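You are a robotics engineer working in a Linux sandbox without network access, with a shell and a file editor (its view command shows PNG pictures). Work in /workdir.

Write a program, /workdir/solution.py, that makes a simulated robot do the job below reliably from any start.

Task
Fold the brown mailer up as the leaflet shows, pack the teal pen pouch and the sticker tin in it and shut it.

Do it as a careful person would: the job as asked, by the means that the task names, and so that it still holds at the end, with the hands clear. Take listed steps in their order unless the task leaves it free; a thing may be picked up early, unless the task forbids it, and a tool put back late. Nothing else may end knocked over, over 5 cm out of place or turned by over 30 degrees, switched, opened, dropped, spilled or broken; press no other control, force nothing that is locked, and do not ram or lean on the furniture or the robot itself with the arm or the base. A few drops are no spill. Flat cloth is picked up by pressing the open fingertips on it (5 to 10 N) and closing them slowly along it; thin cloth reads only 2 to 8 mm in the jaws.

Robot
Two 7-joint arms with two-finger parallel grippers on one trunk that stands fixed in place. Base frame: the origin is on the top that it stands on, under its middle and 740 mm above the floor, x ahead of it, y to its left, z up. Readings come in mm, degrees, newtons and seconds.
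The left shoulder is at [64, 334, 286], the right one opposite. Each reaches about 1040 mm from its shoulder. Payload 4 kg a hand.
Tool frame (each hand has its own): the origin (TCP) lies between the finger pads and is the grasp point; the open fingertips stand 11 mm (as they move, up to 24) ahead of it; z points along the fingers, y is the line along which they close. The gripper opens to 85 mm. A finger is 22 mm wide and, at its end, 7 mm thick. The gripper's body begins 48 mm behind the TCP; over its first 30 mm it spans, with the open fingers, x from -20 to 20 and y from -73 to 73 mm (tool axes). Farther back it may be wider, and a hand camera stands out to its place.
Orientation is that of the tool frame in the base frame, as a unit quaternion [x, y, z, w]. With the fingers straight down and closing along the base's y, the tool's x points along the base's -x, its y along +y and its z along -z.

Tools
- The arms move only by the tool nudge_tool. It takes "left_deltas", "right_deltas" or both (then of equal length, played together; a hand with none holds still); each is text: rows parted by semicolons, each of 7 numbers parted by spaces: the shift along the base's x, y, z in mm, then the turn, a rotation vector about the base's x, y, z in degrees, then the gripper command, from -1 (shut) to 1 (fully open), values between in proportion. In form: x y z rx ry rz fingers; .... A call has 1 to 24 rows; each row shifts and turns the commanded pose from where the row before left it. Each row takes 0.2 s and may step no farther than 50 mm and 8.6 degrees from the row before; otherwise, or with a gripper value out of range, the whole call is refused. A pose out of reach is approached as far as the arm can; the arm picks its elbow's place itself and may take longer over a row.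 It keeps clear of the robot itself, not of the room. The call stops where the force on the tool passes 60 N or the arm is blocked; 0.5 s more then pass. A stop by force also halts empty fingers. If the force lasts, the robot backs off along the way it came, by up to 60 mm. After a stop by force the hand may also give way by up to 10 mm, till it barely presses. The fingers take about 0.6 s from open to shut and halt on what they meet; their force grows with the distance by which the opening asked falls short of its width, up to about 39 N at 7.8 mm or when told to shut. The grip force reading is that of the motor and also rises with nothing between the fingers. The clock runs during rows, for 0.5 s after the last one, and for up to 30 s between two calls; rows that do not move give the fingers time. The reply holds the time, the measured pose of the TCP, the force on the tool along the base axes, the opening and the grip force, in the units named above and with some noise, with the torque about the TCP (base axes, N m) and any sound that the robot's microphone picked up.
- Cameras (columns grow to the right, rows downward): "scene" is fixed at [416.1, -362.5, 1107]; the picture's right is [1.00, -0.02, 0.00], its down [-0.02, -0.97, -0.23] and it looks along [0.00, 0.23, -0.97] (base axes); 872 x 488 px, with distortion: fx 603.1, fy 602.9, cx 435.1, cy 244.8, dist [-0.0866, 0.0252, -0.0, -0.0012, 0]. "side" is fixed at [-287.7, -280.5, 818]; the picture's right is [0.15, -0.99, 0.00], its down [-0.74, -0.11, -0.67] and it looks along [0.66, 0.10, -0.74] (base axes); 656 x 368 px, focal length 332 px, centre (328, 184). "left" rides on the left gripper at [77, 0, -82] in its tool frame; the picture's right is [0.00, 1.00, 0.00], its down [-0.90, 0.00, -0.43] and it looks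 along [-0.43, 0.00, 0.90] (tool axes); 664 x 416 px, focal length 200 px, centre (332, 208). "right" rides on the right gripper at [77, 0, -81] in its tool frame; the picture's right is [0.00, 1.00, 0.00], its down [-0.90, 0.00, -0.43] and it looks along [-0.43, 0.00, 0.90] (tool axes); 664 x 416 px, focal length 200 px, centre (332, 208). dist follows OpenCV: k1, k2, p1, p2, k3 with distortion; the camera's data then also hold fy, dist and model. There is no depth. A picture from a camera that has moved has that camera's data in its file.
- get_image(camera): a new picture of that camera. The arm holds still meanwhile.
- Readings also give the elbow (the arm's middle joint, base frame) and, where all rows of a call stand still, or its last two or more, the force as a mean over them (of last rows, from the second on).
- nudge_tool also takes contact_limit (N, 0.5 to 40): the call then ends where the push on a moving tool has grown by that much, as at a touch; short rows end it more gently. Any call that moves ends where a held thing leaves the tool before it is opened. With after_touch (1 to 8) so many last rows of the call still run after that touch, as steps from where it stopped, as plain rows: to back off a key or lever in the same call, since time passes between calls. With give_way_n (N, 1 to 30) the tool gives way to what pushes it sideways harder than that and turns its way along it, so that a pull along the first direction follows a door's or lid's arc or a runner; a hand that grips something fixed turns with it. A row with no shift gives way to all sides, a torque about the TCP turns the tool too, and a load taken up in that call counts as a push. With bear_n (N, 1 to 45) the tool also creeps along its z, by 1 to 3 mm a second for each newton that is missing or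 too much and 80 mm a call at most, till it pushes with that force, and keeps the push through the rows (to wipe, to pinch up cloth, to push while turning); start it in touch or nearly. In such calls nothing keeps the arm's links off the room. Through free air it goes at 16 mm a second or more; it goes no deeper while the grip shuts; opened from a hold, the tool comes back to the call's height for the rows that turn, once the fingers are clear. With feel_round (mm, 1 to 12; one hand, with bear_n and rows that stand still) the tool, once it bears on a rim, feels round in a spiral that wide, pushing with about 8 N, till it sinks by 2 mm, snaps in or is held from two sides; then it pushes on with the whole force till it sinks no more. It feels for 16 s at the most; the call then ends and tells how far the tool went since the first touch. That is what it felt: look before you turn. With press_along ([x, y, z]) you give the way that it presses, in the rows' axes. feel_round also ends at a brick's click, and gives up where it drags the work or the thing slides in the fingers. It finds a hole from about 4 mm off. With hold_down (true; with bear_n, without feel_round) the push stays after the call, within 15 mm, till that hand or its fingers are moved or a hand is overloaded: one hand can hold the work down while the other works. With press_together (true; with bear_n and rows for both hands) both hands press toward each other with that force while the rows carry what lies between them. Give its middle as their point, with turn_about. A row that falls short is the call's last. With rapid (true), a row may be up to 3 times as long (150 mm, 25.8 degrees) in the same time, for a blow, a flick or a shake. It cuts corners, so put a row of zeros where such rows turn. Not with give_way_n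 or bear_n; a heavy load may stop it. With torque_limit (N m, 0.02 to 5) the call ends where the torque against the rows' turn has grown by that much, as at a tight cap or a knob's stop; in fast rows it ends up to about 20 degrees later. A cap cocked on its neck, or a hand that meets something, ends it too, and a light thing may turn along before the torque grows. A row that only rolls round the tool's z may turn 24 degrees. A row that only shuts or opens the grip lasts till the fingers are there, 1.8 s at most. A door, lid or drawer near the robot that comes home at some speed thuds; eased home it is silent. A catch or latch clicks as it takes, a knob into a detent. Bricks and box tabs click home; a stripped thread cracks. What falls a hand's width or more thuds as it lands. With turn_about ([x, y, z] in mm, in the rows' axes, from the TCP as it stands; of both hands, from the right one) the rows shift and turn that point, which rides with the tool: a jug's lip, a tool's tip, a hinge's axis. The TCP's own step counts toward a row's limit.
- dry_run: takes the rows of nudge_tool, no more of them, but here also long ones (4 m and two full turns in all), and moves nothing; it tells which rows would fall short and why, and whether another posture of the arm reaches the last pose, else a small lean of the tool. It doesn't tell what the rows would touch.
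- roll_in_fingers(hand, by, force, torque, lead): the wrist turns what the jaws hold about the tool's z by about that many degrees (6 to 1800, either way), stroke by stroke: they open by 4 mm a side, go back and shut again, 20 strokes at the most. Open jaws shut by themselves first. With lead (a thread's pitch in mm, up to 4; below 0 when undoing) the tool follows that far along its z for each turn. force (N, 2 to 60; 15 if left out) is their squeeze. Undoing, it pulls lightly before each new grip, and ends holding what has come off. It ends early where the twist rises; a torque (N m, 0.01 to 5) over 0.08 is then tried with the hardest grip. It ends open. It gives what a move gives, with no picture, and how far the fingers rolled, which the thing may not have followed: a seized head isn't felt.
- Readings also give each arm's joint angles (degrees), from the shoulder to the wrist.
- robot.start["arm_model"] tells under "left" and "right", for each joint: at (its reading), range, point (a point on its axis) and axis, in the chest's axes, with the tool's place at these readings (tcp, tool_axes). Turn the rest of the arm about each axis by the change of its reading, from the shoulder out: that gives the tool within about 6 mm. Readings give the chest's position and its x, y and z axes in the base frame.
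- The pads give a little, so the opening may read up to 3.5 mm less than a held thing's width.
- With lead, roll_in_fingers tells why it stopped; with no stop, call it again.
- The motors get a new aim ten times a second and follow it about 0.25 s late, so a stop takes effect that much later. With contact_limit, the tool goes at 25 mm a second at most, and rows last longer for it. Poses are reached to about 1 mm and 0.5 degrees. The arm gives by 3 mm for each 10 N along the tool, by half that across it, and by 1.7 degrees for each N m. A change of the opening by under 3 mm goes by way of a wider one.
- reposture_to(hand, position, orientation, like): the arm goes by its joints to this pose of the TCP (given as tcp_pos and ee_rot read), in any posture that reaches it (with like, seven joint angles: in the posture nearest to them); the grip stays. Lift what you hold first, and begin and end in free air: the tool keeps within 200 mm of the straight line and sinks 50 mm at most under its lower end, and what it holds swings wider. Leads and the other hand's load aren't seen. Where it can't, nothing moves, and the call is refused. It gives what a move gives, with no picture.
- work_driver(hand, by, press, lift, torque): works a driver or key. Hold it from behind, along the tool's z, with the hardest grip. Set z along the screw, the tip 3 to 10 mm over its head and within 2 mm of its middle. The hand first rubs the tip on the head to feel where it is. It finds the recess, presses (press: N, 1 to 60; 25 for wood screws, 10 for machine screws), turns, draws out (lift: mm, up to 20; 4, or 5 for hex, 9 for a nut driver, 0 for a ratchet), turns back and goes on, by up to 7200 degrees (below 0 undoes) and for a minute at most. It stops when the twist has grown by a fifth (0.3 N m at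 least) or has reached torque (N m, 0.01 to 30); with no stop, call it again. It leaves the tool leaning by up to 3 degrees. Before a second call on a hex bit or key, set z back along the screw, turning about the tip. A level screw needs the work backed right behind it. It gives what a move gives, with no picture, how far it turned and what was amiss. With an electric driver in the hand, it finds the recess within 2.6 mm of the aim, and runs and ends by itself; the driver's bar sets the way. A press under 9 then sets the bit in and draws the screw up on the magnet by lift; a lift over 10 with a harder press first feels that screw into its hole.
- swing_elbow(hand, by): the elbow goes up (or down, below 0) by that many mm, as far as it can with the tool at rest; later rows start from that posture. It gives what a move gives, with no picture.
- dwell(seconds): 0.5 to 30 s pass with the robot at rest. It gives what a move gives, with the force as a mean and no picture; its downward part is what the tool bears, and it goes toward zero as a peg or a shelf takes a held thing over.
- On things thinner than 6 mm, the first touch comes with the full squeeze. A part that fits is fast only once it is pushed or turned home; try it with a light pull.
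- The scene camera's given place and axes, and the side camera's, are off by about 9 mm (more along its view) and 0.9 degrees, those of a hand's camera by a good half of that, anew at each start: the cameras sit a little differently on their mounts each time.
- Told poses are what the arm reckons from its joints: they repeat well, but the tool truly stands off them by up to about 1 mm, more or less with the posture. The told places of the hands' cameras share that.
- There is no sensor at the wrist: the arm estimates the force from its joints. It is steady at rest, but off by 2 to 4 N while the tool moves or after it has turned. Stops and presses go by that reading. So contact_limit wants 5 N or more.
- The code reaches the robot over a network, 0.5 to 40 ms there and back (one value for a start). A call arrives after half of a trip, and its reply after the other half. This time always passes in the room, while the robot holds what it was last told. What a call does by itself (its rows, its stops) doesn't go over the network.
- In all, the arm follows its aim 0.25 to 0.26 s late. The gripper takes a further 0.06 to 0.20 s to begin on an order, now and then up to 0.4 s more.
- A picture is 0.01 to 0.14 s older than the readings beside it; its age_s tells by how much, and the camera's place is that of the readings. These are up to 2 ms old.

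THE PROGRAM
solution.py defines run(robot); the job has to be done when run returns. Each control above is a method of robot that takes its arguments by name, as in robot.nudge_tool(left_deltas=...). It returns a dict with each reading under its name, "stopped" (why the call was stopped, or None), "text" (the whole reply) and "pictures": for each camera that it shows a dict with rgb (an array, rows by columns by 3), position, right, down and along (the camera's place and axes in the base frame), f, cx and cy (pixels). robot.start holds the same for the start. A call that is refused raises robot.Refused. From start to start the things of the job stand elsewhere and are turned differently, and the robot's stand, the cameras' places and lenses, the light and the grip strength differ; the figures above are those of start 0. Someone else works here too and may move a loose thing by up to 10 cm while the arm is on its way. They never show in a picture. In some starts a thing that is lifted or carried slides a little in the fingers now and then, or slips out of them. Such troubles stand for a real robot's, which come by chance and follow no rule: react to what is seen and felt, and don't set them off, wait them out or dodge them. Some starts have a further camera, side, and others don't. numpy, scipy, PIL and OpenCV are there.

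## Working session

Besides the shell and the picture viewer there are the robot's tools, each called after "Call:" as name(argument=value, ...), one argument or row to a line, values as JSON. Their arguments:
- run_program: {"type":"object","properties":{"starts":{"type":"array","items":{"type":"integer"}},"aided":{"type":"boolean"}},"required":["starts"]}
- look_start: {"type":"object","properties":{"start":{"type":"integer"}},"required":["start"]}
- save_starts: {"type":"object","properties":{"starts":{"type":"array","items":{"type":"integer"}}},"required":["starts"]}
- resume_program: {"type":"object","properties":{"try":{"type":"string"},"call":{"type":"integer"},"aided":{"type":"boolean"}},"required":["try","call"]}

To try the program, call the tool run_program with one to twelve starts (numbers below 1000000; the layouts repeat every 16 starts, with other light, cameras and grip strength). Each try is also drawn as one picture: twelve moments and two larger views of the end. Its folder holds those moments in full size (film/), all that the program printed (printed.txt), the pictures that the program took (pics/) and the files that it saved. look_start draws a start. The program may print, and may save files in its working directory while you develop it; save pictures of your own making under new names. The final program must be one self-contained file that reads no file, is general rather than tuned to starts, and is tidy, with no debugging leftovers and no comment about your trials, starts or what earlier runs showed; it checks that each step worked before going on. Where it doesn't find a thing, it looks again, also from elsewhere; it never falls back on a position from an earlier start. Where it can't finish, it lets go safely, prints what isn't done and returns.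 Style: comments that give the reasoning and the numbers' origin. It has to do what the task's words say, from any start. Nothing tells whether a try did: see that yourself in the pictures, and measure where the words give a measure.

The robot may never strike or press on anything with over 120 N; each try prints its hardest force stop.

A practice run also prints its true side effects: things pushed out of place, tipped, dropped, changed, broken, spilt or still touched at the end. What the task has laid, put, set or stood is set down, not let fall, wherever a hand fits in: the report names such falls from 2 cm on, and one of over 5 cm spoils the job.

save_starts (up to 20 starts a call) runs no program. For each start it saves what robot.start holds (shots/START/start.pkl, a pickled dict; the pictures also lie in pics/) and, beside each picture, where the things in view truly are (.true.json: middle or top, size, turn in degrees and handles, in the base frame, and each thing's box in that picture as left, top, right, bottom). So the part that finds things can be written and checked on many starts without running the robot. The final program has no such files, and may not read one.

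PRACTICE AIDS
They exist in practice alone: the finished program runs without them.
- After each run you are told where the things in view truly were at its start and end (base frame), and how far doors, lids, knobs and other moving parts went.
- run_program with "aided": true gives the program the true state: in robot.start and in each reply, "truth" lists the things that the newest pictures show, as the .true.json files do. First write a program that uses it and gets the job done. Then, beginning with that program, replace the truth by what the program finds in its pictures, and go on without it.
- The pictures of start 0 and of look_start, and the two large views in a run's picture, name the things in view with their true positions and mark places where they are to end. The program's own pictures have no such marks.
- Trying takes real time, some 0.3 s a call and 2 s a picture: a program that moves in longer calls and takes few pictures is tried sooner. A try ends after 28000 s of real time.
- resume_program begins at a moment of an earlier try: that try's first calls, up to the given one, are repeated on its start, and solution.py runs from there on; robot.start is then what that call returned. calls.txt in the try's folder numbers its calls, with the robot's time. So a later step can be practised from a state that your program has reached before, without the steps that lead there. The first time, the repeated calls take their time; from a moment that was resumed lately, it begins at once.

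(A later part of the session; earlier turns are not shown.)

```bash
cd /workdir && ls && wc -l src/*.py && cat mk && cat h_aided.py && cat src/10_base.py src/20_blank.py src/30_arms.py
```

```text
__pycache__
data.py
dev.py
ed.py
fake.py
h_aided.py
h_survey.py
kin.py
lg
lib.py
mk
pics
pr
rooms.pkl
rooms2.pkl
runs
shots
sol.py
solution.py
src
start0
steps.py
t1.py
t2.py
v
viz.py
  125 src/10_base.py
  100 src/20_blank.py
  137 src/30_arms.py
  228 src/40_vision.py
  182 src/45_track.py
  227 src/50_plan.py
  275 src/60_stages.py
  413 src/70_job.py
 1687 total
#!/bin/bash
# ./mk [hook.py] : join sources; solution.py = sol.py + hook
cd /workdir; cat src/*.py > sol.py; cat sol.py $@ > solution.py; python3 -c "import solution"


import sys,pickle,time,traceback
sys.path.insert(0,'/workdir')
np.set_printoptions(precision=1,suppress=True,linewidth=190)
TN={'front':'front wall','back':'back wall','lid':'lid','tuck':'tuck flap'}
for s_,n_ in ((1,'right'),(-1,'left')):
    for a_,b_ in {'front ear':'front ear','back ear':'back ear','wing':'lid wing','outer':'outer wall','top':'wall top','inner':'inner wall'}.items(): TN[a_,s_]=n_+' '+b_
REF={'back wall':(0,56.6),'front wall':(0,-56.6),'left outer wall':(-98.3,0),'right outer wall':(98.3,0)}
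def short(n): return n if isinstance(n,str) else ''.join(w[0] for w in n[0].split())+'+-'[n[1]<0]
def true_place(T):
    t=T['brown mailer']
    A=np.array([(0,0)]+[REF[k] for k in REF if k in T])@[1,1j]; B=np.array([t['centre'][:2]]+[T[k]['pivot'][:2] for k in REF if k in T])@[1,1j]
    r=((B-B.mean())*np.conj(A-A.mean())).sum()+3300*np.exp(1j*np.radians(t['yaw'])); r/=abs(r); c=B.mean()-r*A.mean(); return np.array([c.real,c.imag,np.degrees(np.angle(r))])
class Spy:
    "logs calls and collects truth"
    def __init__(s,robot): s.r=robot; s.start=robot.start; s.Refused=robot.Refused; s.T={}; s.n=0; s.f=open('log.txt','w'); s.job=None; s.pics={}
    def __getattr__(s,name):
        def call(**kw):
            r=getattr(s.r,name)(**kw); s.n+=1
            if name=='get_image':
                for t in r.get('truth',[]): s.T[t['name'].replace('brown mailer ','')]=t
                p=dict(r['pictures'][kw['camera']]); p['rgb']=cv2.imencode('.png',p['rgb'],[cv2.IMWRITE_PNG_COMPRESSION,1])[1]; s.pics[kw['camera']]=p
            else:
                fr=[f for f in traceback.extract_stack()[:-1] if f.name not in('move','send','work','run','call','wait')and 'solution' in f.filename]
                line='%d %.0fs %s'%(s.n,r['clock'],'>'.join(f.name for f in fr[-2:])+(' '+name if name!='nudge_tool' else ''))
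                pl=s.job.place if s.job.place is not None else np.zeros(3)
                for sd,h in ARM.items():
                    R=Rotation.from_quat(r[h+'_ee_rot']).as_matrix(); p=np.array(r[h+'_tcp_pos'])+R[:,2]*tip_length(min(85,r[h+'_width']))
                    line+=' %s%s[%.0f %.0f %.0f] F[%.0f %.0f %.0f] w%.0f'%(h[0],'*' if h+'_deltas' in kw else '',*local(p,pl),*(np.array(r[h+'_wrist_force'])@rot(Z,pl[2])),r[h+'_width'])
                for k,v in r.items():
                    if v and not(k in('text','clock','truth','pictures') or k.startswith(('left_','right_','chest')) or 'joints allow' in k or 'so far' in k): line+=' | %s: %s'%(k[:40],str(v)[:110])
                s.log(line)
            return r
        return call
    def log(s,*a): print(*a,file=s.f,flush=True)
class Dev(Job):
    looks=0
    def look(self):
        self.robot.T={}; views=Job.look(self); self.looks+=1
        rec=dict(pictures=dict(self.robot.pics),reply={k:v for k,v in self.arms.reply.items() if k not in('pictures','truth')},T=self.robot.T,place=self.place,folds=dict(self.folds),errors=self.mounts.errors,colours=self.colours,n=self.robot.n,
                 by='>'.join(f.name for f in traceback.extract_stack()[-4:-1]),stage=self.todo[0].name if self.todo else 'end')
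        pickle.dump(rec,open('look%02d.pkl'%self.looks,'wb')); return views
    def measure(self,*a,**k):
        before=self.place
        try: Job.measure(self,*a,**k)
        finally:
            T=self.robot.T; tf={k:T[n]['now'] for k,n in TN.items() if n in T}; last=getattr(self,'last',FLAT); self.last={**last,**tf}; t=T.get('brown mailer')
            self.robot.log('LOOK',self.looks,self.place.round().astype(int),'moved %.0f'%apart(self.place,before),*(['err',self.place-true_place(T)]+['tilt',t['tilt'],t['centre'][2]]*(t['tilt']>0 or t['centre'][2]>2) if t else []),
              ' '.join('%s=%.0f(%.0f)'%(short(k),tf[k],self.folds[k]) for k in tf if abs(tf[k]-last[k])>2.5 or abs(tf[k]-self.folds[k])>8) if T else ' '.join('%s=(%.0f)'%(short(k),self.folds[k]) for k in (a[0] if a else ())))
    def find(self,thing):
        place=self.things[thing]; got=Job.find(self,thing); t=self.robot.T.get({POUCH:'teal pen pouch',TIN:'sticker tin'}[thing])
        self.robot.log('SIGHT',self.looks,thing.name,'expected',place,'seen',got,'true',t and (t['centre'],t['yaw'],t['tilt'])); return got
    def recover(self,stage):
        self.robot.log('TROUBLE',sys.exc_info()[1]); Job.recover(self,stage)
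    def prepare(self):
        st=self.todo[0]; self.robot.log('=====',st.name); self.tries=getattr(self,'tries',[])+[st.name]
        if self.tries.count(st.name)>2: raise SystemError('third try')
        pickle.dump((self.robot.n,{k:v for k,v in vars(self).items() if k in('colours','place','folds')},vars(self.room),vars(self.mounts),{t.name:p for t,p in self.things.items()},{t.name:p for t,p in self.packed.items()},len(self.todo)),open('state%03d.pkl'%self.robot.n,'wb'))
        return Job.prepare(self)
    def plan(self):
        p=Job.plan(self); self.robot.log('PLAN',' '.join('%+d'%s+(str(q.astype(int)) if i==0 or apart(q,p[i-1][2])>0 else '') for i,(_,s,q) in enumerate(p))); return p
    def transfer(self,thing,side,grasp,source,target,base):
        self.robot.log('TRANSFER',thing.name,side,grasp.p,grasp.R[:,2],source,target,base); Job.transfer(self,thing,side,grasp,source,target,base)
def run(robot):
    spy=Spy(robot); job=spy.job=Dev(spy)
    try: job.work(); print('DONE',job.arms.reply['clock'])
    except Exception as e: print('FAIL',job.todo[0].name,spy.n,repr(e)); spy.log(traceback.format_exc())
"""Fold a roll-end mailer from its flat blank, pack a pouch and a tin, and shut it.

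Card springs back, so every crease is overfolded until it stays near its final angle.
The work is cut into stages. Each is a list of hand moves written in the box's own frame;
a planner picks a place on the table where the stage suits the arms and the room, the box
is moved there, and the hand cameras measure the box's place and creases before and after.

Units are mm, degrees, newtons and seconds. Box frame: the origin is under the middle of
the floor panel, u runs along the box, v towards the lid, z up. The box is worked with its
lid towards the robot, so side +1 (+u) belongs to the left arm and side -1 to the right.
"""
import re
from collections import namedtuple

import cv2
import numpy as np
from scipy import ndimage
from scipy.spatial.transform import Rotation

# ---------------------------------------------------------------------------- geometry

X, Y, Z = np.eye(3)
SIDES = (1, -1)
ARM = {1: "left", -1: "right"}


class Trouble(Exception):
    """A step did not work; the caller may try it again or give up."""


def vec(*values):
    return np.array(values, float)


def sin(degrees):
    return np.sin(np.radians(degrees))


def cos(degrees):
    return np.cos(np.radians(degrees))


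def atan2(y, x):
    return np.degrees(np.arctan2(y, x))


def wrap(degrees):
    return (degrees + 180) % 360 - 180


def norm(v):
    return np.sqrt(np.einsum("...i,...i", v, v))


def unit(v):
    return v / np.maximum(norm(v), 1e-9)[..., None]


def rot(axis, degrees):
    return Rotation.from_rotvec(unit(axis) * degrees, degrees=True).as_matrix()


def span(first, last, step):
    """Evenly spaced values after `first` up to `last`, at most `step` apart."""
    return np.linspace(first, last, max(1, int(np.ceil(abs(last - first) / step))) + 1)[1:]


def grid(*axes):
    """Every combination of the axes' values, one per row."""
    return np.stack(np.meshgrid(*axes, indexing="ij"), -1).reshape(-1, len(axes)).astype(float)


def placed(points, place):
    """Points (n, 3) of a thing that stands at place = (x, y, yaw), or at each of many places."""
    x, y, yaw = np.moveaxis(np.asarray(place, float), -1, 0)[..., None]
    u, v, z = np.asarray(points, float).T
    c, s = cos(yaw), sin(yaw)
    return np.stack(np.broadcast_arrays(x + c * u - s * v, y + s * u + c * v, z), -1)


def local(points, place):
    """The inverse of `placed`, for one place."""
    return (points - vec(place[0], place[1], 0)) @ rot(Z, place[2])


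def tool_axes(z, x):
    """Tool orientation with the fingers along z and the camera on the side of x."""
    z = unit(z)
    x = unit(x - z * (x @ z))
    return np.c_[x, np.cross(z, x), z]


def tip_length(opening):
    """Fingertips ahead of the TCP: they swing on 57 mm links, from 24 shut to 11 open."""
    return np.sqrt(57.15 ** 2 - (opening / 2 - 5.5) ** 2) - 32.9


class Pose(namedtuple("Pose", "p R w")):
    """A hand's TCP, orientation and opening."""

    def jaws(self, opening):
        return self._replace(w=opening)

    def raised(self, height):
        return self._replace(p=self.p + height * Z)

    def drawn(self, distance):
        """Drawn back along the fingers."""
        return self._replace(p=self.p - distance * self.R[:, 2])

    def at(self, place):
        """From the frame of a thing at `place` to the base frame."""
        return Pose(placed([self.p], place)[0], rot(Z, place[2]) @ self.R, self.w)

    def seen_from(self, place):
        return Pose(local(self.p, place), rot(Z, -place[2]) @ self.R, self.w)


def tip(u, v, z, cam=-90, lean=0, tilt=0, w=0, point=(0, 0)):
    """The pose that puts the middle of the fingertips, or `point` beside it (tool x, y), at
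    u, v, z. The camera is on the side `cam`; the wrist leans towards -v and tilts towards +u."""
    R = rot(X, lean) @ rot(Y, tilt) @ tool_axes(-Z, vec(cos(cam), sin(cam), 0))
    return Pose(vec(u, v, z) - R @ vec(*point, tip_length(w)), R, w)


# ---------------------------------------------------------------------------- the mailer

# The die cut, measured on the flat blank. Creases lie in the middle of the 3 mm card.
HALF_CARD = 1.5
WALL_V, EAR_U, SIDE_U, WING_U = 56.6, 95, 98.3, 87  # creases, from the middle of the floor
WALL, LID = 62.9, 108.8  # height of a wall, depth of the lid
RIM_V = WALL_V + WALL
EAR_END, SIDE_END = 146, 230

Panel = namedtuple("Panel", "parent outward crease outline")


def die_cut():
    """The panels by name, parents first. Outlines run along the cut edges and the creases."""
    def both_halves(half):
        return [(-u, v) for u, v in half[::-1]] + half

    notch = [(10 * sin(a), -RIM_V + 10 * cos(a)) for a in (15, 50, 90)]
    ear = [(EAR_U, 59.5), (EAR_END, 59.5), (EAR_END, 102), (120, 115.5), (EAR_U, 117.5)]
    wing = [(WING_U, 122), (104, 127), (120, 138), (133, 154), (141, 172), (141, 207),
            (WING_U, 225)]
    inner = [(168.1, 54), (SIDE_END, 51), (SIDE_END, 38), (232, 37), (232, 22), (SIDE_END, 21)]
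    tuck_v = RIM_V + LID
    panels = {
        # The floor's angle is to the table: the lid's weight can tip it up about its back edge.
        "floor": Panel(None, -Y, -WALL_V, both_halves([(SIDE_U, -WALL_V), (SIDE_U, WALL_V)])),
        "front": Panel("floor", -Y, WALL_V,
                       both_halves(notch + [(EAR_U, -RIM_V), (EAR_U, -WALL_V)])),
        "back": Panel("floor", Y, WALL_V, both_halves([(EAR_U, WALL_V), (EAR_U, RIM_V)])),
        "lid": Panel("back", Y, RIM_V, both_halves([(WING_U, RIM_V), (WING_U, tuck_v)])),
        "tuck": Panel("lid", Y, tuck_v,
                      both_halves([(83, tuck_v), (83, 266), (80, 276), (73, 283), (63, 286)])),
    }
    for s in SIDES:
        for name, parent, crease, outline in (
                ("front ear", "front", EAR_U, [(u, -v) for u, v in ear]),
                ("back ear", "back", EAR_U, ear),
                ("wing", "lid", WING_U, wing),
                ("outer", "floor", SIDE_U, [(SIDE_U, -58), (161.3, -58), (161.3, 58), (SIDE_U, 58)]),
                ("top", ("outer", s), 161.3, [(161.3, -58), (168.1, -58), (168.1, 58), (161.3, 58)]),
                ("inner", ("top", s), 168.1, inner + [(u, -v) for u, v in inner[::-1]])):
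            panels[name, s] = Panel(parent, s * X, crease, [(s * u, v) for u, v in outline])
    return panels


PANELS = die_cut()
NAMES = list(PANELS)
FLAT = dict.fromkeys(NAMES, 0.0)


def label_map():
    """Each square mm of the flat blank, at [v + 300, u + 300], holds its panel's number."""
    labels = np.full((600, 600), -1, np.int32)
    for number, panel in enumerate(PANELS.values()):
        cv2.fillPoly(labels, [np.int32(np.round(panel.outline)) + 300], number)
    return labels


LABELS = label_map()


def panel_at(points):
    column, row = np.moveaxis(np.clip(points[..., :2] + 300.5, 0, 599).astype(int), -1, 0)
    return LABELS[row, column]


def edge_samples(pitch=7):
    """Points along all panel outlines: panel number, place and outward direction."""
    samples = []
    for number, panel in enumerate(PANELS.values()):
        corners = np.c_[panel.outline, np.full(len(panel.outline), HALF_CARD)]
        sense = np.sign(cv2.contourArea(np.float32(panel.outline), True))
        for a, b in zip(corners, np.roll(corners, -1, 0)):
            count = int(round(norm(b - a) / pitch))
            samples += [(number, a + (b - a) * (k + 0.5) / count, sense * unit(np.cross(b - a, Z)))
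                        for k in range(count)]
    return map(np.array, zip(*samples))


EDGE_PANEL, EDGE_POINT, EDGE_OUT = edge_samples()
EDGE_NEXT = panel_at(EDGE_POINT + 3 * EDGE_OUT)  # the panel across a crease or slit, else -1


def panel_frames(folds):
    """Rotations and shifts that take the panels from the flat blank to the folded box."""
    frames = {None: (np.eye(3), np.zeros(3))}
    for name, panel in PANELS.items():
        R, t = frames[panel.parent]
        turn = rot(np.cross(panel.outward, Z), folds[name])
        pivot = panel.crease * panel.outward + HALF_CARD * Z
        frames[name] = R @ turn, t + R @ (pivot - turn @ pivot)
    return [np.array([frames[name][k] for name in NAMES]) for k in (0, 1)]


def box_edges(folds):
    """The edge samples of the folded box, in the box frame."""
    R, t = panel_frames(folds)
    return np.einsum("nij,nj->ni", R[EDGE_PANEL], EDGE_POINT) + t[EDGE_PANEL]


# ---------------------------------------------------------------------------- the arms

# Lengths between shoulder, elbow, wrist and TCP, from the robot's arm model.
UPPER_ARM, FOREARM, HAND = 421, 314, 310
SHOULDER = {side: vec(60, side * 330, 286) for side in SIDES}
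PAD = 11  # half the width of a finger


def hand_balls(opening):
    """Balls (x, y, z, radius; tool frame) that cover a hand. The last one is the wrist."""
    end = tip_length(opening)
    finger = [(opening / 2 + 4, end - 10, 12), (opening / 2 + 6, end - 30, 14),
              (0.4 * opening + 18, end - 55, 20), (opening / 8 + 40, -60, 23)]
    camera_and_mounts = [(80, 0, -100, 29), (-40, 0, -104, 24), (50, 0, -170, 42)]
    body = [(0, 0, -82, 39), (0, 0, -130, 42), (0, 0, -190, 46), (0, 0, -250, 46),
            (0, 0, -HAND, 52)]
    fingers = [(0, side * y, z, radius) for side in SIDES for y, z, radius in finger]
    return np.array(fingers + camera_and_mounts + body, float)


def hand_shape(pose):
    """Centres and radii of the balls of a hand at `pose`."""
    balls = hand_balls(pose.w)
    return pose.p + balls[:, :3] @ pose.R.T, balls[:, 3]


def upright_elbow(side, wrist):
    """The elbow when it is in the vertical plane through shoulder and wrist."""
    reach = np.clip(norm(wrist - SHOULDER[side]), 150, UPPER_ARM + FOREARM - 1)[..., None]
    along = unit(wrist - SHOULDER[side])
    up = unit(Z - along * along[..., 2:])
    ahead = (UPPER_ARM ** 2 - FOREARM ** 2 + reach ** 2) / (2 * reach)
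    return SHOULDER[side] + ahead * along + np.sqrt(UPPER_ARM ** 2 - ahead ** 2) * up


class Arms:
    """Turns paths of poses into rows for nudge_tool and keeps track of the commanded poses."""

    def __init__(self, robot):
        self.robot = robot
        self.reply = robot.start
        self.aim = {side: self.pose(side) for side in SIDES}
        self.clicks = 0

    def read(self, side, name):
        return np.array(self.reply[f"{ARM[side]}_{name}"], float)

    def pose(self, side):
        R = Rotation.from_quat(self.read(side, "ee_rot")).as_matrix()
        return Pose(self.read(side, "tcp_pos"), R, float(np.clip(self.read(side, "width"), 0, 85)))

    def balls(self, side):
        """Balls (x, y, z, radius) that cover an arm as it stands."""
        centres, radii = hand_shape(self.pose(side))
        elbow = self.read(side, "elbow")
        return np.vstack([np.c_[centres, radii], ball_chain(centres[-1], elbow, 50),
                          ball_chain(elbow, SHOULDER[side], 58)])

    def note(self, reply):
        self.reply = reply
        self.clicks += str(reply.get("heard", "")).count("click")

    def sync(self, *sides):
        for side in sides:
            self.aim[side] = self.pose(side).jaws(self.aim[side].w)

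    def wait(self, seconds):
        self.note(self.robot.dwell(seconds=seconds))

    def rows(self, paths, step, turn):
        """Cut equally long paths into rows, so that the hands pass their waypoints together."""
        rows, here = [], {side: self.aim[side] for side in paths}
        for poses in zip(*paths.values()):
            goal = dict(zip(paths, poses))
            shift = {s: goal[s].p - here[s].p for s in goal}
            twist = {s: Rotation.from_matrix(goal[s].R @ here[s].R.T).as_rotvec(degrees=True)
                     for s in goal}
            count = max(1, *(max(norm(shift[s]) / step, norm(twist[s]) / turn) for s in goal))
            rows += [{s: Pose(here[s].p + part * shift[s],
                              rot(twist[s], part * norm(twist[s])) @ here[s].R, goal[s].w)
                      for s in goal} for part in span(0, 1, 1.001 / count)]
            here = goal
        return rows

    def send(self, rows, **options):
        """One call of nudge_tool. Returns why it ended early, or None."""
        for side in rows[0]:
            lines = []
            for pose in (row[side] for row in rows):
                twist = Rotation.from_matrix(pose.R @ self.aim[side].R.T).as_rotvec(degrees=True)
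                numbers = *(pose.p - self.aim[side].p), *twist, np.clip(pose.w / 42.5 - 1, -1, 1)
                lines.append(" ".join(f"{number:.4f}" for number in numbers))
                self.aim[side] = pose
            options[f"{ARM[side]}_deltas"] = "; ".join(lines)
        self.note(self.robot.nudge_tool(**options))
        why = self.reply["stopped"] or next((k for k in self.reply if "out of reach" in k), None)
        if why:
            self.sync(*SIDES)  # after a stop the robot aims both hands at where they are
        return why

    def move(self, paths, step=40, turn=8):
        """Follow {side: [Pose, ...]} at `step` mm and `turn` degrees a row at most."""
        rows = self.rows(paths, step, turn)
        for _ in range(len(rows) + 5):
            if not rows:
                return
            others = {side: self.aim[side] for side in SIDES if side not in rows[0]}
            why = self.send(rows[:24])
            if not why:
                rows = rows[24:]
            elif "held thing left" in why:
                # Also reported when card springs off a finger that only pushed it. Go on, and
                # give the other hand its aim back so that it keeps pressing.
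                done = int((re.findall(r"row (\d+)", why) or [min(24, len(rows))])[0]) - 1
                rest = [{**others, **row} for row in rows[done:]]
                rows = self.rows({side: [row[side] for row in rest] for side in SIDES}, 49, 8.5)
            else:
                raise Trouble(why)
        raise Trouble("the arms keep stopping")

    def raise_elbow(self, side):
        """Near its joints' limits an arm swings its elbow out sideways, where walls may be."""
        sag = upright_elbow(side, self.pose(side).drawn(HAND).p)[2] - self.read(side, "elbow")[2]
        if sag > 30:
            self.note(self.robot.swing_elbow(hand=ARM[side], by=float(sag)))

    def reposture(self, side, pose):
        """Go by the joints to the elbow-up posture, with the last joint in mid range."""
        heading = atan2(*(pose.p - SHOULDER[side])[1::-1])
        first_axis = self.robot.start["arm_model"][ARM[side]]["axis"][0]
        self.note(self.robot.reposture_to(
            hand=ARM[side], position=pose.p.tolist(),
            orientation=Rotation.from_matrix(pose.R).as_quat().tolist(),
            like=[float(heading * first_axis[2]), 10, 0, 80, 0, 90, 0]))
        self.sync(side)
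```

```bash
cd /workdir && cat src/60_stages.py
```

```text
# ---------------------------------------------------------------------------- the stages
#
# A crease keeps about half of the angle that it was folded to, and some 12 degrees more if it
# is held there for half a minute. A flat flap is lifted by friction: the side of the shut
# fingers pushes some 6 mm into its edge (12 N), follows the edge's arc and, once off the
# table, leans back to make a ramp.
# `s` is the side of the hand that leads; most stages can be done mirrored.

SET_TIME = 30


def outward(s):
    """The camera on the arm's own side, where it is out of the other hand's way."""
    return 90 * s - 90


def lookout(s):
    """From here a hand camera sees the open box."""
    return tip(s * 140, -10, 130, lean=5)


def side_creases(s):
    return [(name, s) for name in ("outer", "top", "inner", "front ear", "back ear")]


def lift_flap(job, s, finger, edge, bite):
    """Put the fingers down outside a flat flap's edge and push into it. Returns their height:
    on the table, or lower where the flap hangs over the table's edge and droops."""
    low = -5 if job.overhangs(finger(edge, 0)) else -1
    job.move({s: [finger(edge + 7, 12), finger(edge + 7, low + 0.5)]})
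    job.move({s: [finger(edge - bite, low)]}, step=3)
    return low


def fold_front_wall(job, s):
    def finger(out, z, lean=0):
        return tip(s * 26, -WALL_V - out, z, lean=lean, point=(-PAD, 0))  # beside the notch

    holder = tip(s * 26, 36, 3, cam=outward(-s), lean=-5)  # in line, so the blank doesn't spin
    job.reach({s: finger(WALL + 7, 90), -s: holder.raised(90)})
    job.press(-s, holder, 12)
    low = lift_flap(job, s, finger, WALL, 6.5)
    job.move({s: [finger(56.5 * cos(a), low + 56.5 * sin(a), min(25, 1.7 * a)) for a in span(0, 50, 4)]
              + [finger(28, 42, 25), finger(11, 45, 25)]
              + [finger(50 * cos(a - 2), 1.5 + 50 * sin(a - 2), 25) for a in span(80, 155, 8)]}, step=8)
    job.wait(SET_TIME)
    job.move({s: [finger(-7, 55, 25), finger(33, 70, 25)]}, step=15)
    job.move({s: [finger(WALL + 7, 100)], -s: [holder.raised(100)]})
    job.expect({"front": 88, ("front ear", 1): -7, ("front ear", -1): -7})


def fold_back_ear(job, s):
    """Fold a back ear right over while its wall still lies flat; it springs back upright."""
    def finger(out, z):
        return tip(s * (EAR_U + out), 82, z, cam=outward(s), lean=8, point=(-PAD, 0))

    holder = tip(-s * 70, 80, 4, cam=outward(-s), lean=10)
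    job.reach({s: finger(58, 90), -s: holder.raised(90)})
    job.press(-s, holder, 10)
    lift_flap(job, s, finger, EAR_END - EAR_U, 4.5)
    job.move({s: [finger(46.5 * cos(a) + 4 * sin(a), 47 * sin(a)) for a in span(0, 60, 6)]
              + [finger(13, 42), finger(0, 41), finger(-16, 38), finger(-34, 31), finger(-51, 22),
                 finger(-56, 12.5)]}, step=10)
    job.move({s: [finger(-56, 90)]})
    job.move({s: [finger(30, 100)], -s: [holder.raised(90)]})
    job.expect({("back ear", s): 86})


def fold_front_ears(job, _):
    """Pinch both front ears and turn them in together; their torques cancel."""
    def grip(s, angle):
        return tip(s * (EAR_U + 38 * cos(angle)), 38 * sin(angle) - WALL_V, 35,
                   cam=atan2(-sin(angle), -s * cos(angle)))

    start = {s: job.folds["front ear", s] for s in SIDES}
    job.reach({s: grip(s, start[s]).jaws(60).raised(75) for s in SIDES})
    job.pinch({s: grip(s, start[s]) for s in SIDES}, 60)
    job.move({s: [grip(s, a) for a in np.linspace(start[s], 150, 22)] for s in SIDES})
    job.wait(SET_TIME)
    job.move({s: [grip(s, a) for a in span(150, 90, 7.5)] for s in SIDES})
    job.let_go(SIDES)
    job.expect({("front ear", s): 89 for s in SIDES})


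def raise_back_wall(job, s):
    """Raise the back wall by its ears, hand over hand since a wrist can only lean so far.
    It would spring back, so hand s holds it until the other side has locked it."""
    def grip(side, angle, lean, height, depth):
        return tip(side * EAR_U, WALL_V + height * cos(angle) - depth * sin(angle),
                   HALF_CARD + height * sin(angle) + depth * cos(angle), lean=lean)

    job.reach({side: grip(side, 0, 0, 28, 22).jaws(50).raised(100) for side in SIDES})
    for side, angle, spot in ((s, 0, (28, 22)), (-s, 30, (22, 25)), (s, 60, (24, 27))):
        job.move({side: [grip(side, angle, 0, *spot).jaws(45).raised(60)]})
        job.pinch({side: grip(side, angle, 0, *spot)}, 45)
        if angle:
            job.let_go([-side])
        job.move({-side: [tip(-side * 115, -15, 115, w=45)]})
        job.move({side: [grip(side, angle + lean, lean, *spot) for lean in span(0, 30, 5)]})
        job.expect({"back": angle + 30, "floor": 0})
    job.move({s: [grip(s, 90, 30, *spot).raised(-5)]})  # 15 N keep the floor down
    roll_side(job, -s)
    job.let_go([s])


def fold_other_side(job, s):
    holder = tip(-s * EAR_U, -5, 30, lean=8)
    job.reach({s: lookout(s), -s: holder.jaws(40).raised(70)})
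    job.pinch({-s: holder}, 40)
    job.move({-s: [holder.raised(-4)]})
    roll_side(job, s)
    job.let_go([-s])


def roll_side(job, s):
    """Roll a side flap over the ears, down inside the box and into the floor's slots."""
    def finger(out, z, tilt=0):
        return tip(s * (SIDE_U + out), 0, z, cam=outward(s), lean=8, tilt=s * tilt, point=(-PAD, 0))

    def fork(u, z, w=50, tilt=15):
        """Open fingers, the inner one's tip at u, z."""
        return tip(s * u, -5, z, lean=8, tilt=s * tilt, w=w, point=(0, s * w / 2))

    # Lifted on a shrinking radius, the flap bends at its narrow top and its end stays raised.
    job.reach({s: finger(139, 100)})
    lift_flap(job, s, finger, SIDE_END - SIDE_U, 7)
    angles = np.r_[span(0, 30, 3), span(30, 90, 5)]
    radii = np.interp(angles, (0, 12, 30, 60, 90), (124.5, 121, 112, 100, 88))
    tilts = np.interp(angles, (0, 9, 30, 60), (0, 15, 15, 0))
    job.move({s: [finger(r * cos(a), r * sin(a), tilt) for a, r, tilt in zip(angles, radii, tilts)]})
    job.move({s: [finger(100, 95), finger(120, 110), fork(222, 110)]}, step=20)
    job.expect({("outer", s): 12, ("top", s): 40, ("inner", s): 2})

    # The inner finger gets under that end, sweeps it over the ears and pushes it down inside.
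    job.move({s: [fork(222, 52)]})
    job.move({s: [fork(*spot) for spot in ((205, 56), (180, 75), (150, 84), (120, 86), (80, 80), (56, 72))]},
             step=10)
    job.listen()
    job.move({s: [fork(55, 50), fork(53, 32, 48, 0)]}, step=5.5, turn=3)
    # The outer finger stays at the outer wall while the inner one draws the flap's foot to it.
    job.move({s: [fork(u, max(12, 80 - 0.9 * u), 101 - u, 0) for u in span(54, 90, 4)]
              + [fork(90, 12, 10, 0).jaws(0)]})
    job.move({s: [fork(90, 12, 10, 0).jaws(8)]})
    job.move({s: [fork(77, 12, 36, 0)]})
    job.move({s: [fork(77, 78, 36, 0)]})
    # The tabs now stand over their slots; 20 N on the top drive them home.
    job.press(s, tip(s * 93, -5, 66, lean=8), 9)
    job.move({s: [tip(s * 93, -5, 110, lean=8)]})
    if job.listen() < 2:
        raise Trouble("the side's tabs did not click home")
    job.expect(dict.fromkeys(side_creases(s), 90))
    job.locked.add(s)


def pack_pouch(job, _):
    """The hand opens 4 mm short of the floor: any deeper, its knuckles wedge between the walls."""
    job.reach({side: lookout(side) for side in SIDES})
    job.pack(POUCH, 2 * HALF_CARD + 4.5, (90, -90))


def pack_tin(job, _):
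    """The tin goes on the pouch, which leaves the way free for the wings and the tuck flap."""
    job.reach({side: lookout(side) for side in SIDES})
    job.pack(TIN, 2 * HALF_CARD + POUCH.height, (0,))


def on_lid(slope, along, inside):
    """v and z of a point `along` the lid from its hinge and `inside` of its plane, when the lid
    has come down by `slope` from upright."""
    return 60 - along * sin(slope) - inside * cos(slope), 64.4 + along * cos(slope) - inside * sin(slope)


def lid_slope(folds):
    return folds["back"] + folds["lid"] - 90


def crease_tuck(job, s):
    def grip(slope, angle):
        return tip(s * 35, *on_lid(slope, LID + 24 * cos(angle), 24 * sin(angle)), cam=outward(s),
                   lean=slope + angle)

    holder = tip(-s * EAR_U, -20, 30, lean=15)
    job.reach({s: grip(-4, 0).jaws(70).drawn(66), -s: holder.jaws(40).raised(65)})
    job.pinch({-s: holder}, 40)
    job.move({-s: [holder.raised(-4)]})
    job.pinch({s: grip(-4, 0)}, 70)
    # The lid is tipped back meanwhile, which saves the wrist 17 degrees of lean.
    job.move({s: [grip(-4 - 0.2 * a, a) for a in span(0, 85, 5)]
              + [grip(13 - 0.4 * a, a) for a in span(85, 45, 5)]})
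    job.let_go([s])
    job.let_go([-s])
    job.expect({"tuck": 39})


def fold_wings(job, s):
    """Turn both wings in and lower the lid by them until they are inside the box. Then one
    hand takes over and holds the lid low until it stays half shut and traps the wings."""
    def grip(side, angle, slope):
        out = vec(side * cos(angle), -sin(angle), 0)
        R = rot(X, slope) @ tool_axes(-cos(10) * Z - sin(10) * out, out)
        spot = vec(side * (WING_U + 36 * cos(angle)), *on_lid(slope, 72, 36 * sin(angle)))
        return Pose(spot, R, 0).drawn(tip_length(0))

    def finger(slope, above=HALF_CARD):
        return tip(s * 30, *on_lid(slope, 75, -above), cam=outward(s), lean=8, point=(0, -s * 7))

    job.reach({side: grip(side, 10, -2).jaws(70).drawn(60) for side in SIDES})
    job.pinch({side: grip(side, 10, -2) for side in SIDES}, 70)
    job.move({side: [grip(side, a, -2) for a in span(10, 98, 5)]
              + [grip(side, min(98, 103 - slope / 4), slope) for slope in span(-2, 48, 5)]
              for side in SIDES})
    job.let_go([s], 38)
    job.move({s: [tip(s * 150, -70, 190, lean=20), tip(s * 120, 10, 190, cam=outward(s), lean=8),
                  tip(s * 30, 5, 190, cam=outward(s), lean=8), finger(48, 12)]})
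    job.move({s: [finger(49)]}, step=3)
    job.let_go([-s], 38)
    job.move({-s: [tip(-s * 130, -140, 130, lean=40)]})
    job.move({s: [finger(slope) for slope in span(49, 72, 4)]}, step=3)
    job.wait(SET_TIME)
    job.move({s: [finger(slope) for slope in span(72, 36, 6)] + [finger(36).raised(50)]})
    job.expect({"lid": 59, "back": 86, "tuck": 30, ("wing", 1): 88, ("wing", -1): 88})


def shut_lid(job, s):
    """One finger curls the tuck flap in behind the front wall, then the other one of the same
    hand presses the lid down. The second hand stands behind the box as a stop."""
    def curl(slope, angle, radius, lean, w):
        spot = on_lid(slope, LID + radius * cos(angle - 2), radius * sin(angle - 2))
        return tip(s * 10, *spot, cam=outward(s), lean=lean, w=w, point=(0, s * w / 2))

    def push(slope, lean, w):
        return tip(s * 10, *on_lid(slope, 78, -HALF_CARD), cam=outward(s), lean=lean, w=w,
                   point=(0, -s * w / 2))

    def stop(v, z):
        return tip(-s * 15, v, z, cam=90, w=80)

    slope = lid_slope(job.folds) - 3
    job.reach({s: curl(slope - 12, 20, 42, 25, 50), -s: stop(85, 170)})
    job.move({-s: [stop(85, 40)]})
    job.move({-s: [stop(73.5, 40)]}, step=4)
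    job.move({s: [curl(slope, a, 42, 25, 50) for a in span(23, 70, 5)]
              + [curl(slope, 70 + a, 42 - a / 4, 25, 50 - a / 5) for a in span(0, 45, 5)]})
    job.move({s: [curl(slope + k * (67 - slope), 115, 30, 25 + 15 * k, 41) for k in span(0, 1, 0.2)]})
    job.move({s: [push(69 + k, 40 - 5 * k, 44 + 3 * k) for k in range(8)]})
    job.move({s: [push(83, 5, 65), push(88, 5, 65)]}, step=3)
    job.move({s: [push(88, 5, 65).raised(60)], -s: [stop(90, 40)]})
    job.move({-s: [stop(90, 130)]})
    job.expect({"lid": 92, "tuck": 86})
    job.reach({side: lookout(side) for side in SIDES})


def stands(least):
    """The check that a stage's creases have kept at least this angle."""
    return lambda job, stage: all(job.folds[name] >= least for name in stage.creases)


# `sides` are the hands that may lead; `creases` are measured afresh after the stage.
Stage = namedtuple("Stage", "name work sides creases done")
STAGES = [
    Stage("fold the front wall", fold_front_wall, SIDES, ("front",), stands(80)),
    *(Stage(f"fold the {ARM[s]} back ear", fold_back_ear, (s,), (("back ear", s),), stands(70))
      for s in SIDES),
    Stage("fold the front ears", fold_front_ears, (1,), (("front ear", 1), ("front ear", -1)), stands(70)),
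    Stage("raise the back wall", raise_back_wall, SIDES, (), lambda job, _: job.locked),
    *(Stage(f"fold the {ARM[s]} side", fold_other_side, (s,), (), lambda job, stage: stage.sides[0] in job.locked)
      for s in SIDES),
    Stage("pack the pen pouch", pack_pouch, (1,), (), lambda job, _: POUCH in job.packed),
    Stage("pack the sticker tin", pack_tin, (1,), (), lambda job, _: TIN in job.packed),
    Stage("crease the tuck flap", crease_tuck, SIDES, ("tuck",), stands(25)),
    Stage("fold the wings in", fold_wings, SIDES, ("lid",), stands(48)),
    Stage("shut the lid", shut_lid, SIDES, ("lid",), stands(86)),
]
```

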